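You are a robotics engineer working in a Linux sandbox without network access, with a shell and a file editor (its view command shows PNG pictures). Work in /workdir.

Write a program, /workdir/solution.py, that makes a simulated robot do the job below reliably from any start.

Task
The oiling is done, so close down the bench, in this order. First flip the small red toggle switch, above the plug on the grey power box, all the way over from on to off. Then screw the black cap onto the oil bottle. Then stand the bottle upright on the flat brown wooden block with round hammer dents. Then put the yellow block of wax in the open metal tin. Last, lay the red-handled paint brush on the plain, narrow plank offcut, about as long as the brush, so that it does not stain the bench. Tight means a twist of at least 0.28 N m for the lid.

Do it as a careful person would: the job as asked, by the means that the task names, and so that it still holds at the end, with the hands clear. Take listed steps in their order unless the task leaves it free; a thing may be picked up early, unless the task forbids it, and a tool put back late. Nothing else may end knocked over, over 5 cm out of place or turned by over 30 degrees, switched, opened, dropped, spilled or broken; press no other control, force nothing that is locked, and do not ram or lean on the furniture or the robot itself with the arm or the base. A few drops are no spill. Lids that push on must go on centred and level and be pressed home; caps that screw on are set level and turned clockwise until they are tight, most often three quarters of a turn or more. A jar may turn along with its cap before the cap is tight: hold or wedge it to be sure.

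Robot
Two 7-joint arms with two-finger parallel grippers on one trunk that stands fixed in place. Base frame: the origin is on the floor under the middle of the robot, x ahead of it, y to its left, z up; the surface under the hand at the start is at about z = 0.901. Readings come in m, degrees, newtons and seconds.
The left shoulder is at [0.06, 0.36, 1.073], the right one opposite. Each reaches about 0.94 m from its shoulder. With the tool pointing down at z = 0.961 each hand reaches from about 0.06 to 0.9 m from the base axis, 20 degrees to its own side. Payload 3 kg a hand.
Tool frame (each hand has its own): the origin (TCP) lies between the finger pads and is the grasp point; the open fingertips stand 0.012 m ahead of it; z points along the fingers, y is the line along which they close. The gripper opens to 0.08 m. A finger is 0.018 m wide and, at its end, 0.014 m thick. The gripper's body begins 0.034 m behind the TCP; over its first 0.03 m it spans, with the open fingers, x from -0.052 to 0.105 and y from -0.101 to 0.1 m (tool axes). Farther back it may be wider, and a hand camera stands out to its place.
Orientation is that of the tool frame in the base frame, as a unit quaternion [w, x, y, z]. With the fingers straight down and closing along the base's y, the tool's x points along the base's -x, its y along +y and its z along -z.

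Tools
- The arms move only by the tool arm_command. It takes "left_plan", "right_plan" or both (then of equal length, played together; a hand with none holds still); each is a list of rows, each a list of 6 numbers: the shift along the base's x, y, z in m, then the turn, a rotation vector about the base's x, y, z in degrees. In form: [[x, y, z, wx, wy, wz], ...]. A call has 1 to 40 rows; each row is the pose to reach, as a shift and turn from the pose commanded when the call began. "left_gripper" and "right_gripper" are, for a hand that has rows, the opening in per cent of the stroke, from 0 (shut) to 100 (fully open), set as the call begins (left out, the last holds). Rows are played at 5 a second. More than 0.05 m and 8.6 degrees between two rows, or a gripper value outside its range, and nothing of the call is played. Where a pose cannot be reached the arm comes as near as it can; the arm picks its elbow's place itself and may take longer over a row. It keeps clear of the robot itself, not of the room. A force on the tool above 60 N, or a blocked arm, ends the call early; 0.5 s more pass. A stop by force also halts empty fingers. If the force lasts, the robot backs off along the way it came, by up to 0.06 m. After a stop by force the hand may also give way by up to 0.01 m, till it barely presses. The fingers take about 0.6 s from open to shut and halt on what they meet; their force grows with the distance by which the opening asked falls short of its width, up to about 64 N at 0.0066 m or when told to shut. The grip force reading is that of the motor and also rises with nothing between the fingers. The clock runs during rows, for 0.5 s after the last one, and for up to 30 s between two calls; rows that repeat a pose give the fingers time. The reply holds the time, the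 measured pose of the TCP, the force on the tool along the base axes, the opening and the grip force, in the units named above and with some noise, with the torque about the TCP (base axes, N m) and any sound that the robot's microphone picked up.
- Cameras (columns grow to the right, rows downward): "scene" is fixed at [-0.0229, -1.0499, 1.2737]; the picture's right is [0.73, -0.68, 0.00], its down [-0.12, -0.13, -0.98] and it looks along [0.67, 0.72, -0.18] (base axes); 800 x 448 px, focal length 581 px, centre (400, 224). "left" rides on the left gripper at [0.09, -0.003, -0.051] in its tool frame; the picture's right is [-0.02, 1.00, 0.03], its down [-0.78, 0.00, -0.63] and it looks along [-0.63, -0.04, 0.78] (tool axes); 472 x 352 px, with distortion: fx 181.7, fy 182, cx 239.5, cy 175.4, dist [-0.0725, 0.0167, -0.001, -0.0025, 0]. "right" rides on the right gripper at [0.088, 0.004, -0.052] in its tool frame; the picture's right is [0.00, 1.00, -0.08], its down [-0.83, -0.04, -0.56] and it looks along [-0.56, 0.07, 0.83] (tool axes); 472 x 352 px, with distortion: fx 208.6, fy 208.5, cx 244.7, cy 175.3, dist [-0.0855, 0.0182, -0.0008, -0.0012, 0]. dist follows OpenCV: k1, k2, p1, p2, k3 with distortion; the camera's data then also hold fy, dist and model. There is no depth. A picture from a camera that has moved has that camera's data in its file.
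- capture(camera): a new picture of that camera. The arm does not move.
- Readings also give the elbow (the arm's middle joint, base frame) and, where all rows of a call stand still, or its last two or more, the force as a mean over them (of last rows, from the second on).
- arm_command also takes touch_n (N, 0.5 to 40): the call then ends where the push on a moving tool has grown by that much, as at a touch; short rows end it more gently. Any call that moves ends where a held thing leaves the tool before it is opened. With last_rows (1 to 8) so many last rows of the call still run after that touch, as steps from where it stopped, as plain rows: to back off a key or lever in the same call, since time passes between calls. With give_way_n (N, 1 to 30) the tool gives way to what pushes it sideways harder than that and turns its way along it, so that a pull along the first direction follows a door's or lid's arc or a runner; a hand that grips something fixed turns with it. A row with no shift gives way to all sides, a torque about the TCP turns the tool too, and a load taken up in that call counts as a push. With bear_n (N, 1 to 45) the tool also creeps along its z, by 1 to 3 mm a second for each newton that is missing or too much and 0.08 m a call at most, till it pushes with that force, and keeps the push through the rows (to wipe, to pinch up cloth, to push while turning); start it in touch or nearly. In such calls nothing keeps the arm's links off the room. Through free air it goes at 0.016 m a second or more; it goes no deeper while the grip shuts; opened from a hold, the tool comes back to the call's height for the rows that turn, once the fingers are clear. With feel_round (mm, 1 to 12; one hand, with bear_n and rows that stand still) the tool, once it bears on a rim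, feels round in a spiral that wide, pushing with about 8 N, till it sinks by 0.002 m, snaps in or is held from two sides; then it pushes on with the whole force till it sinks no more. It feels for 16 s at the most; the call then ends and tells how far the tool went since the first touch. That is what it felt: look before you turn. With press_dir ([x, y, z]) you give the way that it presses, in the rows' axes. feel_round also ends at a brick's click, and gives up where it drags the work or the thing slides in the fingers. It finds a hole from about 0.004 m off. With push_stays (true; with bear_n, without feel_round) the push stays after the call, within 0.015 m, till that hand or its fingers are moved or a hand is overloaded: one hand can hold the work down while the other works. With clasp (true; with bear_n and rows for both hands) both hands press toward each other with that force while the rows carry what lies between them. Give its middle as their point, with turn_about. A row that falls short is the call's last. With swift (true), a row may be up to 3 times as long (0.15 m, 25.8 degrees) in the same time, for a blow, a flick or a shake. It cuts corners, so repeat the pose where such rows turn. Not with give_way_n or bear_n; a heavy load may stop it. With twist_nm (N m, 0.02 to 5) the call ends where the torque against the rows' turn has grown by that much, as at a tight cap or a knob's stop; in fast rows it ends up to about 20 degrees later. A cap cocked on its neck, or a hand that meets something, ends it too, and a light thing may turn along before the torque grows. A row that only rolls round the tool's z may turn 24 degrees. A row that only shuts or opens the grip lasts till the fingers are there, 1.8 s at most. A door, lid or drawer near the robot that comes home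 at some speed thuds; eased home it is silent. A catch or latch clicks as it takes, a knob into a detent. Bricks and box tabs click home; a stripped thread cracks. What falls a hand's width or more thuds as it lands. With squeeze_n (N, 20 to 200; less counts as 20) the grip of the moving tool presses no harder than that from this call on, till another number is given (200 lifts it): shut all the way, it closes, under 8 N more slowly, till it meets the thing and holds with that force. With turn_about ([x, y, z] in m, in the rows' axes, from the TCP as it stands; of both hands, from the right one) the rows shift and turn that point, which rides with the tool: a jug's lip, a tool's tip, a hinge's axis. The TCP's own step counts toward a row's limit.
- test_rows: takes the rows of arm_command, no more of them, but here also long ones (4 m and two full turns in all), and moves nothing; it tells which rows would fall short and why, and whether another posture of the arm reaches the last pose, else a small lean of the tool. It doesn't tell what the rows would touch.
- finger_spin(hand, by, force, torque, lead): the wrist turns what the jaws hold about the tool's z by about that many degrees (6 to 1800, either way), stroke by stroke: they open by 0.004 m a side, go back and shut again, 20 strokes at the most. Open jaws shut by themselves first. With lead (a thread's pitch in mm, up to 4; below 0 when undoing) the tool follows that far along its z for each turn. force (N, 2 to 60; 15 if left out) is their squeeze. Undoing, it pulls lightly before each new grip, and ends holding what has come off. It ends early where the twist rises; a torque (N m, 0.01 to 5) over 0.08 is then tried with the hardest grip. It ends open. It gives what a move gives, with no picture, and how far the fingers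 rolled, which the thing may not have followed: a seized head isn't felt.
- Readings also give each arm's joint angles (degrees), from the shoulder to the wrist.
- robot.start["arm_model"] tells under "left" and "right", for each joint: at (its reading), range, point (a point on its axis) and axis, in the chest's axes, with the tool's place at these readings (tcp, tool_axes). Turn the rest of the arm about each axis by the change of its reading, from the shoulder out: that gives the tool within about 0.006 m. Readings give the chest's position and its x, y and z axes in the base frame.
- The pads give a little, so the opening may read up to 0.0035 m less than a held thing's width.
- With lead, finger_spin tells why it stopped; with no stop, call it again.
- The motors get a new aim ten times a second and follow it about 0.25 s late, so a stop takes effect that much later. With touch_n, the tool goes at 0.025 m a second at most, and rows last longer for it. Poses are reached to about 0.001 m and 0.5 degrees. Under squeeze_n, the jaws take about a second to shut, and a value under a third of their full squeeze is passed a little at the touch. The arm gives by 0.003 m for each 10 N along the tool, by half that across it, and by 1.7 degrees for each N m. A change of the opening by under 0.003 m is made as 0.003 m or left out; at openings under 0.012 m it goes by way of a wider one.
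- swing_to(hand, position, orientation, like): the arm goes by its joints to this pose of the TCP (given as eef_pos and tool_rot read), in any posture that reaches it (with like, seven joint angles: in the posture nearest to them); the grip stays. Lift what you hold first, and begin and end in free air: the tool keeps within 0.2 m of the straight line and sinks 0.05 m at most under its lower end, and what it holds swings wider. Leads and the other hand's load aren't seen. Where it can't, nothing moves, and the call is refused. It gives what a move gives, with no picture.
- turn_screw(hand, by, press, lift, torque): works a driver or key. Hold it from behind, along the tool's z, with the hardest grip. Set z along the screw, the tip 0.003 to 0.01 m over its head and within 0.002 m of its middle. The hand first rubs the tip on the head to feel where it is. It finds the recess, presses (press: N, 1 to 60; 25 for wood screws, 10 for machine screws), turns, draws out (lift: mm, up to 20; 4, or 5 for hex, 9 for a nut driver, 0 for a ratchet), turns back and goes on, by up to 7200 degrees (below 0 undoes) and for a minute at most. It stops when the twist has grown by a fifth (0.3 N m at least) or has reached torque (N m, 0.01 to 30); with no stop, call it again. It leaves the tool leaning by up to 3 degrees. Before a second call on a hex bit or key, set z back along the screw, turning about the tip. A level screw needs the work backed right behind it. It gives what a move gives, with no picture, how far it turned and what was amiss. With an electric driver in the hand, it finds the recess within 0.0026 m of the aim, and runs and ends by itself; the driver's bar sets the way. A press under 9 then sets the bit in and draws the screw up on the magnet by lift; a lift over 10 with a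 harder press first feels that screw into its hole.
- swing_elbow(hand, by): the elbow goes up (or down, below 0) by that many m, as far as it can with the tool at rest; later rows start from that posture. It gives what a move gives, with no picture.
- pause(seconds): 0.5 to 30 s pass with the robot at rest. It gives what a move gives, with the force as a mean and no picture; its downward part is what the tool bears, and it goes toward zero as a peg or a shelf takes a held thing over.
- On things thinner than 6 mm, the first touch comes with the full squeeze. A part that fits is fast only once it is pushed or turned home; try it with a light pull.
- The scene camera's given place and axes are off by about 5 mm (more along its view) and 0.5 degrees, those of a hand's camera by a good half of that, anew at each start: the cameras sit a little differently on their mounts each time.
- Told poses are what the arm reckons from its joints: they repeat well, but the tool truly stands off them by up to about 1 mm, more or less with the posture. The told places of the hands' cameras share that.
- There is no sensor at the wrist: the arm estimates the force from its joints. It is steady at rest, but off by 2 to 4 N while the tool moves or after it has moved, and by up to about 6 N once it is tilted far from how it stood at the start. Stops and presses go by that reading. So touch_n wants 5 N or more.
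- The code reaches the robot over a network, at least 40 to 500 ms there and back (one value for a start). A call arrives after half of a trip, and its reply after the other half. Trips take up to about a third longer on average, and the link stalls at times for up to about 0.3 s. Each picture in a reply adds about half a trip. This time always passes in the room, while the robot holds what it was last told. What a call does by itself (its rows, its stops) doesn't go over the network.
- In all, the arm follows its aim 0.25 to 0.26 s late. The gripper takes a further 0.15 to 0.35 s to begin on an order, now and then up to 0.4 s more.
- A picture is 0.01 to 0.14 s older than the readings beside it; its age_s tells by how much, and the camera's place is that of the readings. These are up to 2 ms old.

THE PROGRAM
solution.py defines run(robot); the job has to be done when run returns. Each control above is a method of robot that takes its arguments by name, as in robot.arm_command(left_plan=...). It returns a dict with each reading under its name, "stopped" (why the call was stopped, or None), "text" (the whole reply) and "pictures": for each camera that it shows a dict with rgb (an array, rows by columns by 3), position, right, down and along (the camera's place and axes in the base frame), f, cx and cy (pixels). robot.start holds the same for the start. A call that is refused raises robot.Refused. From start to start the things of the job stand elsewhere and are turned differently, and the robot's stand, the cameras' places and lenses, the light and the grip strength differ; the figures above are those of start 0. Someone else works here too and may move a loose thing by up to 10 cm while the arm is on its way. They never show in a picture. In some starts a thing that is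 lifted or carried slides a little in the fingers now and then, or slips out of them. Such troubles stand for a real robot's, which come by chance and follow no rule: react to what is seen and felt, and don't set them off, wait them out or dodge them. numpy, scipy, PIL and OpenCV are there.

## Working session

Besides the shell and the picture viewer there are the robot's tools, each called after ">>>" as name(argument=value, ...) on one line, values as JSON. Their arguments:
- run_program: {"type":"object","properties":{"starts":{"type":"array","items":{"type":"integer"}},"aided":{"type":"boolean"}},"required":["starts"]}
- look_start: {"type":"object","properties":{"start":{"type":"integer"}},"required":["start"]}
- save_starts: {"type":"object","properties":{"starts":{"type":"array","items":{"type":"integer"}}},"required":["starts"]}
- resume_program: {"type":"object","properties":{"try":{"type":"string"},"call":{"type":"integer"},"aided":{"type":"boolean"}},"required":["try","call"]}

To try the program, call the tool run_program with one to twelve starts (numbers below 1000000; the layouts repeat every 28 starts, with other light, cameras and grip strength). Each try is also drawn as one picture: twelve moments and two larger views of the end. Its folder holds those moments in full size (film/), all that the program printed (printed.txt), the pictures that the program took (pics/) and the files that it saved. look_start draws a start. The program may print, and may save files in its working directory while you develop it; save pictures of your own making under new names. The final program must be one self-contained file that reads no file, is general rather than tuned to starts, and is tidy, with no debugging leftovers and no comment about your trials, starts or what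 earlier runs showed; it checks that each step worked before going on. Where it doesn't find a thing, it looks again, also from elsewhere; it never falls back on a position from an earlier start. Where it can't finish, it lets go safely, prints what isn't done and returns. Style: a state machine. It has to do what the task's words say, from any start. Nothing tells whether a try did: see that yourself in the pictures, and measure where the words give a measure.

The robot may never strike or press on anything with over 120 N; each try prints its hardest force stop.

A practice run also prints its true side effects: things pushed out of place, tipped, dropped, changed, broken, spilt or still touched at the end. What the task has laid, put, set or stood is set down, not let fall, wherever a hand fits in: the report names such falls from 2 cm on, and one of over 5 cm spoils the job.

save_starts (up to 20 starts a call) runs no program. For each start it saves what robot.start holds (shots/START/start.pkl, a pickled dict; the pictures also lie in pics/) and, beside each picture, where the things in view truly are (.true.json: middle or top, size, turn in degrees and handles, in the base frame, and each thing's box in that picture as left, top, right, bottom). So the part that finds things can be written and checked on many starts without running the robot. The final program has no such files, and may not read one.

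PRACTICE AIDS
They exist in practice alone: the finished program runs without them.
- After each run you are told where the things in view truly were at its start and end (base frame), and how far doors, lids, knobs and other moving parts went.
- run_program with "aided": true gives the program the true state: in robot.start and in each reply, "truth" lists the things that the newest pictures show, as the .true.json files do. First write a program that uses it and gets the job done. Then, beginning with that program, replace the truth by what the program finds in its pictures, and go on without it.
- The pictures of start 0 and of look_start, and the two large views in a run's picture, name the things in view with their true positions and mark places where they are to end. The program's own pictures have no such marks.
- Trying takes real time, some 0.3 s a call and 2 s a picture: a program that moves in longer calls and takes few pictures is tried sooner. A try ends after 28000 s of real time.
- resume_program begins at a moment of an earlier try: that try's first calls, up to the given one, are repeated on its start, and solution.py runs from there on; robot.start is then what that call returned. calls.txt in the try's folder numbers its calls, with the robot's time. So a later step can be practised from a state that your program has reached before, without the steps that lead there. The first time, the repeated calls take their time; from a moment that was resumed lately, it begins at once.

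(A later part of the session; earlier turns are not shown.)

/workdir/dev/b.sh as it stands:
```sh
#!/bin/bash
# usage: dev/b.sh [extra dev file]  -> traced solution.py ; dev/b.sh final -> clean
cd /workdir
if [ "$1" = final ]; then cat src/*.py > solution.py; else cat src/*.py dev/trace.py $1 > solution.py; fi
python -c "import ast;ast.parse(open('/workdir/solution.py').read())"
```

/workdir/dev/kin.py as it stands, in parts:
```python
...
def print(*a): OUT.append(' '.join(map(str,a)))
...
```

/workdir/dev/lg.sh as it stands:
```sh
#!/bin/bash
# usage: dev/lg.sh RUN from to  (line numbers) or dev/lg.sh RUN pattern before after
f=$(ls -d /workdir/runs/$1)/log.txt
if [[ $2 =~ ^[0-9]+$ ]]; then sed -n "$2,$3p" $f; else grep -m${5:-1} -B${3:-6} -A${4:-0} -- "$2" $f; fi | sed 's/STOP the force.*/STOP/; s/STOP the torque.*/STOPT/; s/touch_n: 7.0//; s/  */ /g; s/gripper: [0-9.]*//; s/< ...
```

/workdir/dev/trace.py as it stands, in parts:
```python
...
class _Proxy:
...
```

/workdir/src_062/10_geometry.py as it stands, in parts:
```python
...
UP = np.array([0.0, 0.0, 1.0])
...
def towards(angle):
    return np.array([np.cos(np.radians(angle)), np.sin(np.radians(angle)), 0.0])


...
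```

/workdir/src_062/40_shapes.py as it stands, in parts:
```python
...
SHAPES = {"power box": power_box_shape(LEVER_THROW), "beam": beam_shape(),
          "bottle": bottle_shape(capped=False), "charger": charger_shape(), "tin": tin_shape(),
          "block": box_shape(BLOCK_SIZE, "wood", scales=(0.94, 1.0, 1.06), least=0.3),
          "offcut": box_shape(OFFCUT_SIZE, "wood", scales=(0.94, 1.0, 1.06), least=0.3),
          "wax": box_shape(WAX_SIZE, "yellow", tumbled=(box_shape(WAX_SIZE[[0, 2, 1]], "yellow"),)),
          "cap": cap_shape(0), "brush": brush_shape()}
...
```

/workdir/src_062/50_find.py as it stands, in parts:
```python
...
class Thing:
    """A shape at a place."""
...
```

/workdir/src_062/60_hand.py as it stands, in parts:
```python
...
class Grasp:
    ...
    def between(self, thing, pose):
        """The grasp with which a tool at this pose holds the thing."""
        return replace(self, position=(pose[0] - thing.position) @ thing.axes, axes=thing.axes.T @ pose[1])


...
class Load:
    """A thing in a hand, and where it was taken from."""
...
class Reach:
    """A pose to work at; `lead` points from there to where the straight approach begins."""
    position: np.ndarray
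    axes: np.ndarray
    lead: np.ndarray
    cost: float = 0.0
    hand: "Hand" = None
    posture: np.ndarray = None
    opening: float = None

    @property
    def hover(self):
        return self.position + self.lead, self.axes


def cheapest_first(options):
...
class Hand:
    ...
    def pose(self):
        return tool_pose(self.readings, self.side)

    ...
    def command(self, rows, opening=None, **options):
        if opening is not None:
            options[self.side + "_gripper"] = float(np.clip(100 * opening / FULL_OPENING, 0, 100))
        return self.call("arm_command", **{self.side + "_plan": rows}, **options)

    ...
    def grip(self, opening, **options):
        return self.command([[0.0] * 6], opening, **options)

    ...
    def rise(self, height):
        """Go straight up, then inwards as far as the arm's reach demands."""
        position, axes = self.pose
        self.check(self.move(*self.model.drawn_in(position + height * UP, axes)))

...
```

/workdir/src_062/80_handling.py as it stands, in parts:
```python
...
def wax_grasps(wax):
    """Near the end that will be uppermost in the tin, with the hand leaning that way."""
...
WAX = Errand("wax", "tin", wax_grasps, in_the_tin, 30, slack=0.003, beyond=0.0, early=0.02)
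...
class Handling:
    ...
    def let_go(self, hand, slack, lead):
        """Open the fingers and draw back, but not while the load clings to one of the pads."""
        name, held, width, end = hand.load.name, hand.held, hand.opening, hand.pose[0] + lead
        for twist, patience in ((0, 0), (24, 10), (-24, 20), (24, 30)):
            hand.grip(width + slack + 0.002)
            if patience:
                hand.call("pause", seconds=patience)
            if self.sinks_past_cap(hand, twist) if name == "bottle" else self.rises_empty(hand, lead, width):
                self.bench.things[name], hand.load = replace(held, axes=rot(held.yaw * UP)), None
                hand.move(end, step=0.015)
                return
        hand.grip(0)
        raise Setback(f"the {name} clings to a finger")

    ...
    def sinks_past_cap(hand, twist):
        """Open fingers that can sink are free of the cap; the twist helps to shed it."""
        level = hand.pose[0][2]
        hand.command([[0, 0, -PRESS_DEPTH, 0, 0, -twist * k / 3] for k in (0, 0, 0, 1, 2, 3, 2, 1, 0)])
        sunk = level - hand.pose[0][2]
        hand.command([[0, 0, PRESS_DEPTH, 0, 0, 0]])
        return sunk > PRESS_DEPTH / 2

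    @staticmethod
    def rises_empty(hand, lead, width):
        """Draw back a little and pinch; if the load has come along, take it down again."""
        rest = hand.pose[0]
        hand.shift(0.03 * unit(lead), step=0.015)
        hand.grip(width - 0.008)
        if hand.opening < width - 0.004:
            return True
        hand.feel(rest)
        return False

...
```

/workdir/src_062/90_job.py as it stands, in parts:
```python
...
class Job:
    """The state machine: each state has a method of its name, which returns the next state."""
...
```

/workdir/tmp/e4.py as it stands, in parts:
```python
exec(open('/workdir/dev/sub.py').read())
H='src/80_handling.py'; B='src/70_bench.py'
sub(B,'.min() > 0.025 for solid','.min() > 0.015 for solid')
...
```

```bash
cd /workdir && for r in 063_start150 063_start156; do echo == $r; dev/lg.sh $r sinks_past_cap 3 9; done; echo; cut -c1-190 runs/052_start130/printed.txt | tail -8; echo; cut -c1-190 runs/053_start130/printed.txt | tail -12; grep -c "sinks_past_cap" runs/063_start150/log.txt; grep -n "pause" runs/063_start15[06]/calls.txt
```

```text
== 063_start150
59 t103 r go<put_back<deliver n1 p661.2,-212.9,1125.2 o30.9 F0,-2,-3 Mz0.07 q6,11,8,97,-2,73,-38 
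60 t107 r feel<put_back<deliver n32 p661.1,-213.5,1071.5 o30.9 F-1,-2,-0 Mz0.09 q STOP
61 t108 r grip<let_go<put_back n1 p661.1,-213.4,1071.6 o44.7 F-1,-2,2 Mz0.11 q  
62 t110 r sinks_past_cap<let_go<put_back n9 p660.8,-213.3,1063.4 o44.7 F1,-2,0 Mz0.00 q 
63 t111 r sinks_past_cap<let_go<put_back n1 p660.6,-213.5,1071.6 o44.7 F0,-3,-3 Mz-0.04 q 
64 t112 r move<let_go<put_back n4 p660.6,-213.3,1121.3 o44.7 F0,-0,-3 Mz-0.20 q 
65 t114 r go n3 p661.3,-213.5,1140.2 o53.7 F1,-3,-3 Mz-0.02 q2,3,9,109,18,56,-58  
66 snap#20 r seize<pick_up<deliver<stand_bottle
 locate bottle True [ 658.7 -216.8 901.6] yaw150 s0.40 
67 t115 r go n1 p658.9,-217.6,1141.0 o53.7 F1,-1,-1 Mz0.04 q1,3,8,109,18,57,-59  
68 t119 r feel<lift<seize n12 p658.7,-216.8,1070.4 o53.7 F1,-2,-0 Mz0.10 q 
69 t121 r grip<lift<seize n1 p658.7,-216.8,1070.3 o30.9 F0,-2,0 Mz0.09 q squeeze_n: 200,  
70 t122 r move<lift<seize n4 p658.2,-216.3,1140.8 o30.9 F-1,-2,-5 Mz0.00 q 
== 063_start156
63 t124 r go<put_back<deliver n1 p614.2,-174.9,1114.7 o30.0 F1,-0,-3 Mz-0.10 q13,5,6,106,-1,70,-37 
64 t128 r feel<put_back<deliver n32 p615.1,-175.5,1060.6 o30.0 F1,-1,-2 Mz-0.04 q STOP
65 t130 r grip<let_go<put_back n1 p615.2,-175.4,1060.7 o44.1 F0,-0,0 Mz-0.02 q  
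66 t132 r sinks_past_cap<let_go<put_back n9 p614.9,-175.4,1052.6 o44.1 F0,-0,0 Mz0.08 q 
67 t133 r sinks_past_cap<let_go<put_back n1 p614.9,-175.6,1060.6 o44.1 F1,-1,-1 Mz-0.05 q 
68 t135 r move<let_go<put_back n4 p615.2,-175.0,1110.0 o44.1 F0,-0,0 Mz0.10 q 
69 t137 r go n3 p615.6,-176.7,1131.8 o54.2 F-0,-0,-1 Mz-0.08 q10,-3,5,118,18,52,-55  
70 snap#20 r seize<pick_up<deliver<stand_bottle
 locate bottle True [ 612.1 -179.5 891.9] yaw150 s0.40 
71 t138 r go n1 p612.3,-179.1,1130.3 o54.2 F2,-0,0 Mz0.22 q10,-4,5,118,18,52,-55  
72 t143 r feel<lift<seize n11 p612.1,-179.4,1061.0 o54.2 F2,0,2 Mz0.23 q 
73 t145 r grip<lift<seize n1 p611.8,-179.7,1061.1 o30.4 F1,-0,1 Mz0.13 q squeeze_n: 200,  
74 t146 r move<lift<seize n4 p611.9,-180.1,1130.9 o30.4 F1,0,-4 Mz0.10 q 

    1 [[0.794, -0.38, 0.943], [0.065, 0.04, 0.024], 10.0, 57]
open [0.79, -0.3808, 0.9715] 0.0443 0.0 [-5.1, 1.0, -1.6] [-1.3, 0.7, 0.5] None None    2 [[0.794, -0.381, 0.944], [0.065, 0.04, 0.024], 7.0, 57]
wait [0.7901, -0.3808, 0.9715] 0.0443 0.0 [-5.2, 0.9, -1.7] [-1.4, 0.7, 0.5] None None    3 [[0.794, -0.381, 0.944], [0.065, 0.04, 0.024], 7.0, 57]
open [0.7901, -0.3807, 0.9714] 0.0472 0.1 [-5.1, 1.0, -1.8] [-1.3, 0.7, 0.4] None None    4 [[0.794, -0.383, 0.943], [0.065, 0.04, 0.024], 7.0, 58]
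wait [0.7901, -0.3807, 0.9714] 0.0472 0.2 [-5.1, 0.7, -1.8] [-1.3, 0.8, 0.4] None None    5 [[0.794, -0.383, 0.943], [0.065, 0.04, 0.024], 8.0, 57]
open [0.7901, -0.3807, 0.9715] 0.0511 0.0 [-5.1, 0.8, -2.0] [-1.4, 0.7, 0.5] None None    6 [[0.797, -0.38, 0.927], [0.065, 0.04, 0.024], 12.0, 37]

    1 [[0.794, -0.38, 0.943], 10.0, 57]
open [0.79, -0.3808, 0.9715] 0.0443 0.0 [-5.2, 0.9, -1.7] [-1.3, 0.7, 0.4] None None    2 [[0.794, -0.381, 0.944], 7.0, 57]
up [0.7945, -0.3807, 0.9986] 0.0443 0.1 [-4.5, 0.7, -1.4] [-1.2, 1.0, 0.6] None None    3 [[0.798, -0.381, 0.97], 7.0, 57]
close [0.7945, -0.3806, 0.9981] 0.0394 27.9 [-4.5, 0.7, -0.9] [-1.3, 1.0, 0.6] None None    4 [[0.798, -0.379, 0.97], 7.0, 57]
down [0.7881, -0.3805, 0.9611] 0.0392 27.9 [-3.4, 0.0, 3.9] [-1.3, 1.5, 1.0] None None    5 [[0.791, -0.379, 0.933], 7.0, 58]
open [0.7881, -0.3803, 0.9614] 0.0423 0.0 [-1.9, -0.4, 1.3] [-1.1, 1.8, 0.9] None None    6 [[0.792, -0.381, 0.933], 8.0, 57]
wait [0.7881, -0.3803, 0.9615] 0.0446 0.0 [-2.4, -0.9, -1.0] [-1.2, 1.8, 0.9] None None    7 [[0.792, -0.381, 0.933], 9.0, 57]
wait [0.7882, -0.3807, 0.9616] 0.0445 0.1 [-4.1, -1.4, 0.3] [-1.3, 1.7, 0.8] None None    8 [[0.795, -0.379, 0.926], 7.0, 34]
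wait [0.7882, -0.3807, 0.9616] 0.0445 0.1 [-4.0, -1.5, 0.4] [-1.3, 1.7, 0.9] None None    9 [[0.795, -0.379, 0.926], 7.0, 34]
wait [0.7882, -0.3807, 0.9616] 0.0445 0.0 [-4.2, -1.5, 0.3] [-1.2, 1.8, 0.8] None None    10 [[0.795, -0.379, 0.926], 7.0, 34]
4
```

```bash
cd /workdir && dev/lg.sh 051_start131 "slipped" 26 2
```

```text
39 t72 r go n10 p549.0,-226.9,1115.7 o30.6 F-1,-0,-0 Mz-0.05 q-16,-10,29,122,5,67,56 
40 snap#16 r carry<seat_cap
 grasp [ 0.3 -0. 14.6] [-0.2 0.2 -0.2] held [ 548.9 -226.6 1101.1] yaw-45 s0.47 
 locate bottle True [ 549. -227.9 903.2] yaw0 s0.46 
41 t74 r go n1 p548.8,-228.6,1116.9 o30.6 F-1,2,1 Mz-0.10 q-16,-10,29,122,5,67,56 
42 t76 r turn<sight_neck<seat_cap n9 p549.1,-228.6,1116.4 o30.2 F-1,0,0 Mz-0.05 q 
43 snap#17 r sight_neck<seat_cap
 locate bottle True [ 547.6 -228.4 903.2] yaw0 s0.46 
 refine sight_neck [ 549.3 -228.9 1104. ] yaw124 s0.29
44 t78 r tap_onto_neck<seat_cap n2 p547.9,-228.3,1091.2 o30.2 F-4,0,0 Mz-0.07 q 
45 t79 r feel<tap_onto_neck<seat_cap n7 p547.5,-227.5,1085.8 o30.2 F-1,-0,-0 Mz-0.01 q STOP
46 t80 r tap_onto_neck<seat_cap n2 p548.5,-228.6,1091.6 o30.2 F-2,-0,-0 Mz-0.18 q 
47 t83 r feel<tap_onto_neck<seat_cap n7 p548.8,-228.3,1076.8 o30.2 F-4,-0,-1 Mz0.03 q STOP
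48 t84 r grip<seat_cap n1 p548.8,-228.3,1076.8 o30.2 F-4,-0,-1 Mz0.04 q squeeze_n: 200,  
49 t88 r stroke<seat_cap n16 p548.9,-228.0,1075.6 o30.2 F-1,-2,-0 Mz-0.24 q 
50 t89 r grip<regrip<stroke n1 p548.8,-227.9,1075.6 o44.3 F-1,-0,-0 Mz-0.26 q  
51 t91 r turn<regrip<stroke n5 p548.5,-227.4,1075.6 o44.3 F-3,0,1 Mz-0.21 q 
52 t93 r grip<regrip<stroke n1 p548.8,-228.0,1075.4 o30.2 F-4,-0,0 Mz-0.19 q squeeze_n: 200,  
53 t98 r stroke<seat_cap n16 p549.2,-229.0,1075.5 o30.2 F-1,-0,1 Mz-0.07 q 
54 t99 r grip<regrip<stroke n1 p548.6,-228.2,1075.3 o44.3 F-0,-2,2 Mz-0.12 q  
55 t101 r turn<regrip<stroke n5 p548.6,-228.3,1074.9 o44.3 F-1,-0,-1 Mz-0.05 q 
56 t102 r grip<regrip<stroke n1 p548.7,-228.3,1074.9 o28.4 F-1,-0,-0 Mz-0.05 q squeeze_n: 200,  
57 t106 r stroke<seat_cap n16 p548.4,-228.1,1074.2 o28.4 F-3,2,-1 Mz-0.14 q 
58 t108 r grip<regrip<stroke n1 p548.4,-228.1,1074.2 o44.3 F-1,2,-0 Mz-0.12 q  
59 t110 r turn<regrip<stroke n5 p548.3,-227.7,1073.8 o44.3 F-2,1,-1 Mz-0.23 q 
60 t111 r grip<regrip<stroke n1 p548.2,-228.1,1073.7 o0.0 F-2,1,-2 Mz-0.25 q squeeze_n: 200,  
## SEAT_CAP: the cap slipped out of the fingers
61 t116 r go<park<clear_hands n18 p367.2,-798.4,1338.7 o79.9 F-1,1,1 Mz-0.08 q-36,1,-20,77,1,102,-55  
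62 snap#18 l survey<survey
```

```bash
cd /workdir && python - <<'E'
def sub(path, old, new):
    s = open(path).read(); assert s.count(old) == 1, (path, old); open(path, 'w').write(s.replace(old, new))
sub('src/60_hand.py', '''    @property
    def twist(self):
        return self.readings[self.side + "_moment"][2]

''', '')
sub('src/80_handling.py', '''        """Open the fingers and draw back, but not while the load clings to one of the pads."""
''', '''        """Open the fingers and draw back; a load that clings to a pad is first worked off it."""
''')
sub('src/80_handling.py', '''        for twist, patience in ((0, 0), (24, 10), (-24, 20), (24, 30)):
            hand.grip(width + slack + 0.002)
            if patience:
                hand.call("pause", seconds=patience)
            if self.sinks_past_cap(hand, twist) if name == "bottle" else self.rises_empty(hand, lead, width):
''', '''        for twist in (0, 24, -24, 24, -24, 24, -24):
            hand.grip(width + slack + 0.002)
            if name == "bottle":
                free = self.sinks_past_cap(hand, twist)
            else:
                free = self.rises_empty(hand, twist / 6, lead, width)
            if free:
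''')
sub('src/80_handling.py', '''    def rises_empty(hand, lead, width):
        """Draw back a little and pinch; if the load has come along, take it down again."""
        rest = hand.pose[0]
''', '''    def rises_empty(hand, twist, lead, width):
        """Wiggle, draw back a little and pinch; if the load has come along, take it down again."""
        rest = hand.pose[0]
        if twist:
            hand.command([[0, 0, 0, 0, 0, twist * k] for k in (1, -1, 1, -1, 0)])
''')
E
cat > dev/x_cling.py <<'E'

# ======== dev: release test from a moment at which the wax is about to be let go
def run(robot):
    global _logf
    _logf = open('log.txt', 'w'); P = _Proxy(robot); job = Job(P); hand = job.hands[1]
    wax = Thing(SHAPES['wax'], hand.pose[0], np.eye(3))
    hand.load = Load('wax', wax, wax_grasps(wax)[0].between(wax, hand.pose))
    c = hand.call
    def call(*a, **k):
        r = c(*a, **k); t = P.T.get('beeswax block', {}); u = P.T.get('open tin', {})
        print('t%.1f' % r['t'], np.round(hand.pose[0], 4), hand.opening, t.get('centre'), t.get('tilt'), u.get('centre'), r['stopped'] and r['stopped'][:50]); return r
    hand.call = call
    job.handling.let_go(hand, WAX.slack, 0.07 * UP + 0.012 * towards(7))
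    hand.rise(0.05)
E
dev/b.sh dev/x_cling.py; sed -n 105,112p runs/052_start130/calls.txt; grep -n "^10[5-9] \|^11[01] " runs/051_start130/log.txt | cut -c1-120
```

```text
105 205.7 s arm_command
106 206.1 s capture
107 208.2 s arm_command
108 208.6 s capture
109 210.4 s arm_command
110 210.7 s capture
111 212.8 s arm_command
112 213.2 s capture
119:105 t207 r move<shift<let_go n5 p801.5,-378.2,1041.3 o44.3 F-4,1,-1 Mz-0.04 q   
120:106 t208 r move<rise<deliver n2 p801.5,-378.5,1091.2 o44.3 F-5,1,-3 Mz-0.04 q   
121:107 snap#25 r inspect<deliver<stow_wax
124:108 t214 r go<travel<home_in n21 p637.6,-490.8,1016.6 o44.3 F-0,1,-1 Mz0.00 q40,40,-65,94,25,87,-61 gripper: 55.0  
125:109 t218 r go<travel<home_in n10 p560.6,-544.2,982.4 o44.3 F-2,0,0 Mz0.02 q60,36,-89,127,54,63,-14 gripper: 55.0  
126:110 t220 r go<travel<home_in n0 p560.4,-544.1,982.0 o44.3 F-1,-0,-1 Mz0.08 q51,9,-74,130,25,47,5 by: 0.3  
127:111 snap#26 r inspect<home_in<seize<pick_up<deliver<lay_brush
```

```bash
cd /workdir && sed -n 114,119p runs/051_start130/log.txt | cut -c1-130; sed -n 100,106p runs/051_start130/calls.txt
```

```text
   locate tin True [ 797.6 -379.1  894.1] yaw0 s0.43 
101 t198 r go<travel<home_in n3 p802.1,-379.4,1042.1 o39.2 F-4,1,-3 Mz0.00 q-33,29,30,113,-20,-13,-181   
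102 t199 r go<travel<home_in n0 p802.4,-379.6,1041.6 o39.2 F-4,3,-2 Mz-0.19 q-32,29,30,113,-19,-13,-181 by: 0.3  
103 t204 r feel<set_down<deliver n11 p789.8,-380.7,971.9 o39.2 F-5,1,-2 Mz-0.03 q touch_n: 7.0  
104 t205 r grip<let_go<set_down n1 p790.0,-380.6,971.7 o44.3 F-5,1,-2 Mz-0.01 q gripper: 55.25  
105 t207 r move<shift<let_go n5 p801.5,-378.2,1041.3 o44.3 F-4,1,-1 Mz-0.04 q   
100 196.0 s capture
101 198.1 s arm_command
102 199.3 s swing_elbow
103 203.5 s arm_command
104 204.9 s arm_command
105 206.8 s arm_command
106 208.1 s arm_command
```

>>> resume_program(try="051_start130", call=103, aided=true)

```text
start 130: the program crashed; ended at 204 s after 0 calls; force stops 0; side effects: wax block is still touched; picture: runs/064_start130/film.png
truly, at the start (base frame, m): power switch middle [0.774, -0.678, 1.1], turned to 24.9 degrees (shut -25.0, open 25.0); linseed oil bottle middle [0.545, -0.073, 0.978], turned 139.0 degrees; striking block middle [0.629, -0.159, 0.906], turned -46.0 degrees; beeswax block middle [0.535, -0.426, 0.906], turned -115.0 degrees; open tin middle [0.796, -0.379, 0.925], turned -19.0 degrees; paint brush middle [0.584, -0.571, 0.902], turned -45.0 degrees; wood offcut middle [0.384, -0.082, 0.912], turned -128.0 degrees
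truly, at the end (base frame, m): power switch middle [0.774, -0.678, 1.088], turned to -25.0 degrees (shut -25.0, open 25.0); linseed oil bottle middle [0.63, -0.159, 1.001], turned 110.0 degrees; striking block middle [0.629, -0.159, 0.906], turned -46.0 degrees; beeswax block middle [0.794, -0.379, 0.94], turned 10.0 degrees; open tin middle [0.796, -0.379, 0.925], turned -19.0 degrees; paint brush middle [0.584, -0.571, 0.902], turned -45.0 degrees; wood offcut middle [0.384, -0.082, 0.912], turned -128.0 degrees; wood chip middle [0.673, -0.344, 0.896], turned 174.0 degrees; oak peg middle [0.726, -0.249, 0.906], turned -168.0 degrees; battery charger middle [0.682, -0.49, 0.921], turned -42.0 degrees; wing nut middle [0.898, -0.562, 0.912], turned -42.0 degrees; wood chip middle [1.016, -0.472, 0.896], turned -83.0 degrees; battery charger cord middle [0.753, -0.63, 0.914]; lid middle [0.63, -0.159, 1.081], turned 176.0 degrees; battery charger plug middle [0.773, -0.678, 1.009], turned -132.0 degrees; wooden mallet middle [0.938, -0.014, 0.93], turned 48.0 degrees
truly, parts that move: power switch turns from -25 (shut) to 25 (open) degrees: 24.9 at the start, -25 to 24.9 on the way, -25 at the end
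Traceback (most recent call last):
  File "solution.py", line 2058, in run
    _logf = open('log.txt', 'w'); P = _Proxy(robot); job = Job(P); hand = job.hands[1]
                                                           ~~~^^^
  File "solution.py", line 1700, in __init__
    left, right = self.hands = [Hand(robot, readings, side) for side in ("left", "right")]
                                ~~~~^^^^^^^^^^^^^^^^^^^^^^^
  File "solution.py", line 879, in __init__
    self.model = ArmModel(robot.start, side)
                 ~~~~~~~~^^^^^^^^^^^^^^^^^^^
  File "solution.py", line 132, in __init__
    picture, (tcp, tool) = start["pictures"][side], tool_pose(start, side)
                           ~~~~~~~~~~~~~~~~~^^^^^^
KeyError: 'left'
```

```bash
cd /workdir && sed -i "s/^    _logf = open('log.txt', 'w'); P = _Proxy(robot); job/    robot.start['pictures'] = {s: robot.capture(camera=s)['pictures'][s] for s in ('left', 'right')}\n&/" dev/x_cling.py && dev/b.sh dev/x_cling.py && tail -14 solution.py | head -4
```

```text
# ======== dev: release test from a moment at which the wax is about to be let go
def run(robot):
    global _logf
    robot.start['pictures'] = {s: robot.capture(camera=s)['pictures'][s] for s in ('left', 'right')}
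```

>>> resume_program(try="051_start130", call=103, aided=true)

```text
start 130: the program crashed; ended at 206 s after 3 calls; force stops 0; side effects: wax block is still touched; picture: runs/065_start130/film.png
truly, at the start (base frame, m): power switch middle [0.774, -0.678, 1.1], turned to 24.9 degrees (shut -25.0, open 25.0); linseed oil bottle middle [0.545, -0.073, 0.978], turned 139.0 degrees; striking block middle [0.629, -0.159, 0.906], turned -46.0 degrees; beeswax block middle [0.535, -0.426, 0.906], turned -115.0 degrees; open tin middle [0.796, -0.379, 0.925], turned -19.0 degrees; paint brush middle [0.584, -0.571, 0.902], turned -45.0 degrees; wood offcut middle [0.384, -0.082, 0.912], turned -128.0 degrees
truly, at the end (base frame, m): power switch middle [0.774, -0.678, 1.088], turned to -25.0 degrees (shut -25.0, open 25.0); linseed oil bottle middle [0.63, -0.159, 1.001], turned 110.0 degrees; striking block middle [0.629, -0.159, 0.906], turned -46.0 degrees; beeswax block middle [0.794, -0.381, 0.944], turned 7.0 degrees; open tin middle [0.796, -0.379, 0.925], turned -19.0 degrees; paint brush middle [0.584, -0.571, 0.902], turned -45.0 degrees; wood offcut middle [0.384, -0.082, 0.912], turned -128.0 degrees; wood chip middle [0.673, -0.344, 0.896], turned 174.0 degrees; oak peg middle [0.726, -0.249, 0.906], turned -168.0 degrees; battery charger middle [0.682, -0.49, 0.921], turned -42.0 degrees; wing nut middle [0.898, -0.562, 0.912], turned -42.0 degrees; wood chip middle [1.016, -0.472, 0.896], turned -83.0 degrees; battery charger cord middle [0.753, -0.63, 0.914]; lid middle [0.63, -0.159, 1.081], turned 176.0 degrees; battery charger plug middle [0.773, -0.678, 1.009], turned -132.0 degrees; wooden mallet middle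 [0.938, -0.014, 0.93], turned 48.0 degrees
truly, parts that move: power switch turns from -25 (shut) to 25 (open) degrees: 24.9 at the start, -25 to 24.9 on the way, -25 at the end
Traceback (most recent call last):
  File "solution.py", line 2067, in run
    job.handling.let_go(hand, WAX.slack, 0.07 * UP + 0.012 * towards(7))
    ~~~~~~~~~~~~~~~~~~~^^^^^^^^^^^^^^^^^^^^^^^^^^^^^^^^^^^^^^^^^^^^^^^^^
  File "solution.py", line 1607, in let_go
    hand.grip(width + slack + 0.002)
    ~~~~~~~~~^^^^^^^^^^^^^^^^^^^^^^^
  File "solution.py", line 935, in grip
    return self.command([[0.0] * 6], opening, **options)
           ~~~~~~~~~~~~^^^^^^^^^^^^^^^^^^^^^^^^^^^^^^^^^
  File "solution.py", line 916, in command
    return self.call("arm_command", **{self.side + "_plan": rows}, **options)
           ~~~~~~~~~^^^^^^^^^^^^^^^^^^^^^^^^^^^^^^^^^^^^^^^^^^^^^^^^^^^^^^^^^
  File "solution.py", line 2064, in call
    r = c(*a, **k); t = P.T.get('beeswax block', {}); u = P.T.get('open tin', {})
  File "solution.py", line 905, in call
    reply = getattr(self.robot, control)(**arguments)
  File "solution.py", line 1996, in call
    if getattr(s, 'job', None) and s.job.bench.height:
                                   ^^^^^^^^^^^
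AttributeError: 'function' object has no attribute 'bench'
```

```bash
cd /workdir && sed -i "s/; job = Job(P);/; job = P.job = Job(P);/" dev/x_cling.py && dev/b.sh dev/x_cling.py && grep -c "job = P.job" solution.py
```

```text
1
```

>>> resume_program(try="051_start130", call=103, aided=true)

```text
start 130: the program ran to its end; ended at 221 s after 12 calls; force stops 0; side effects: none; picture: runs/066_start130/film.png
truly, at the start (base frame, m): power switch middle [0.774, -0.678, 1.1], turned to 24.9 degrees (shut -25.0, open 25.0); linseed oil bottle middle [0.545, -0.073, 0.978], turned 139.0 degrees; striking block middle [0.629, -0.159, 0.906], turned -46.0 degrees; beeswax block middle [0.535, -0.426, 0.906], turned -115.0 degrees; open tin middle [0.796, -0.379, 0.925], turned -19.0 degrees; paint brush middle [0.584, -0.571, 0.902], turned -45.0 degrees; wood offcut middle [0.384, -0.082, 0.912], turned -128.0 degrees
truly, at the end (base frame, m): power switch middle [0.774, -0.678, 1.088], turned to -25.0 degrees (shut -25.0, open 25.0); linseed oil bottle middle [0.63, -0.159, 1.001], turned 110.0 degrees; striking block middle [0.629, -0.159, 0.906], turned -46.0 degrees; beeswax block middle [0.794, -0.373, 0.927], turned 19.0 degrees; open tin middle [0.794, -0.374, 0.925], turned -19.0 degrees; paint brush middle [0.584, -0.571, 0.902], turned -45.0 degrees; wood offcut middle [0.384, -0.082, 0.912], turned -128.0 degrees; wood chip middle [0.673, -0.344, 0.896], turned 174.0 degrees; battery charger middle [0.682, -0.49, 0.921], turned -42.0 degrees; oak peg middle [0.726, -0.249, 0.906], turned -168.0 degrees; wing nut middle [0.898, -0.562, 0.912], turned -42.0 degrees; lid middle [0.63, -0.159, 1.081], turned 176.0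 degrees; second timber screw middle [1.01, -0.166, 1.047], slid to 0.0 (shut 0.0, open 0.035); wood chip middle [1.016, -0.472, 0.896], turned -83.0 degrees; battery charger plug middle [0.773, -0.678, 1.009], turned -132.0 degrees; battery charger cord middle [0.753, -0.63, 0.914]
truly, parts that move: power switch turns from -25 (shut) to 25 (open) degrees: 24.9 at the start, -25 to 24.9 on the way, -25 at the end; second timber screw slides from 0 (shut) to 35 (open) mm: 0 at the start, 0 to 0 on the way, 0 at the end
t206.1 [ 0.7901 -0.3807  0.9715] 0.0443 [0.794, -0.381, 0.944] 57 [0.796, -0.379, 0.925] None
t207.5 [ 0.7951 -0.38    1.0016] 0.0443 [0.799, -0.38, 0.974] 57 [0.796, -0.379, 0.925] None
t209.0 [ 0.795  -0.3797  1.0008] 0.0394 [0.798, -0.378, 0.973] 57 [0.796, -0.379, 0.925] None
t211.8 [ 0.7897 -0.3809  0.9715] 0.0394 [0.793, -0.379, 0.944] 57 [0.796, -0.379, 0.925] None
t213.3 [ 0.7898 -0.3808  0.9713] 0.0445 [0.794, -0.381, 0.944] 57 [0.796, -0.379, 0.925] None
t215.3 [ 0.7903 -0.38    0.9719] 0.0445 [0.794, -0.373, 0.927] 36 [0.794, -0.373, 0.925] None
t216.8 [ 0.7956 -0.3803  1.0013] 0.0445 [0.794, -0.373, 0.927] 36 [0.794, -0.374, 0.925] None
t218.4 [ 0.7951 -0.3807  1.0018] 0.0313 [0.794, -0.373, 0.927] 36 [0.794, -0.374, 0.925] None
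t219.9 [ 0.8012 -0.3784  1.0418] 0.0313 [0.794, -0.373, 0.927] 36 [0.794, -0.374, 0.925] None
t221.2 [ 0.8017 -0.3789  1.0913] 0.0313 [0.794, -0.373, 0.927] 36 [0.794, -0.374, 0.925] None
```

```bash
cd /workdir && dev/b.sh final && rm -rf src_067 && cp -r src src_067 && awk 'length>110' solution.py | wc -l && grep -n -i "truth\|pickle\|open(\|_log\|trace" solution.py; md5sum solution.py; wc -l solution.py
```

```text
0
49974531349301880e892a1b5f9dfc99  solution.py
1969 solution.py
```

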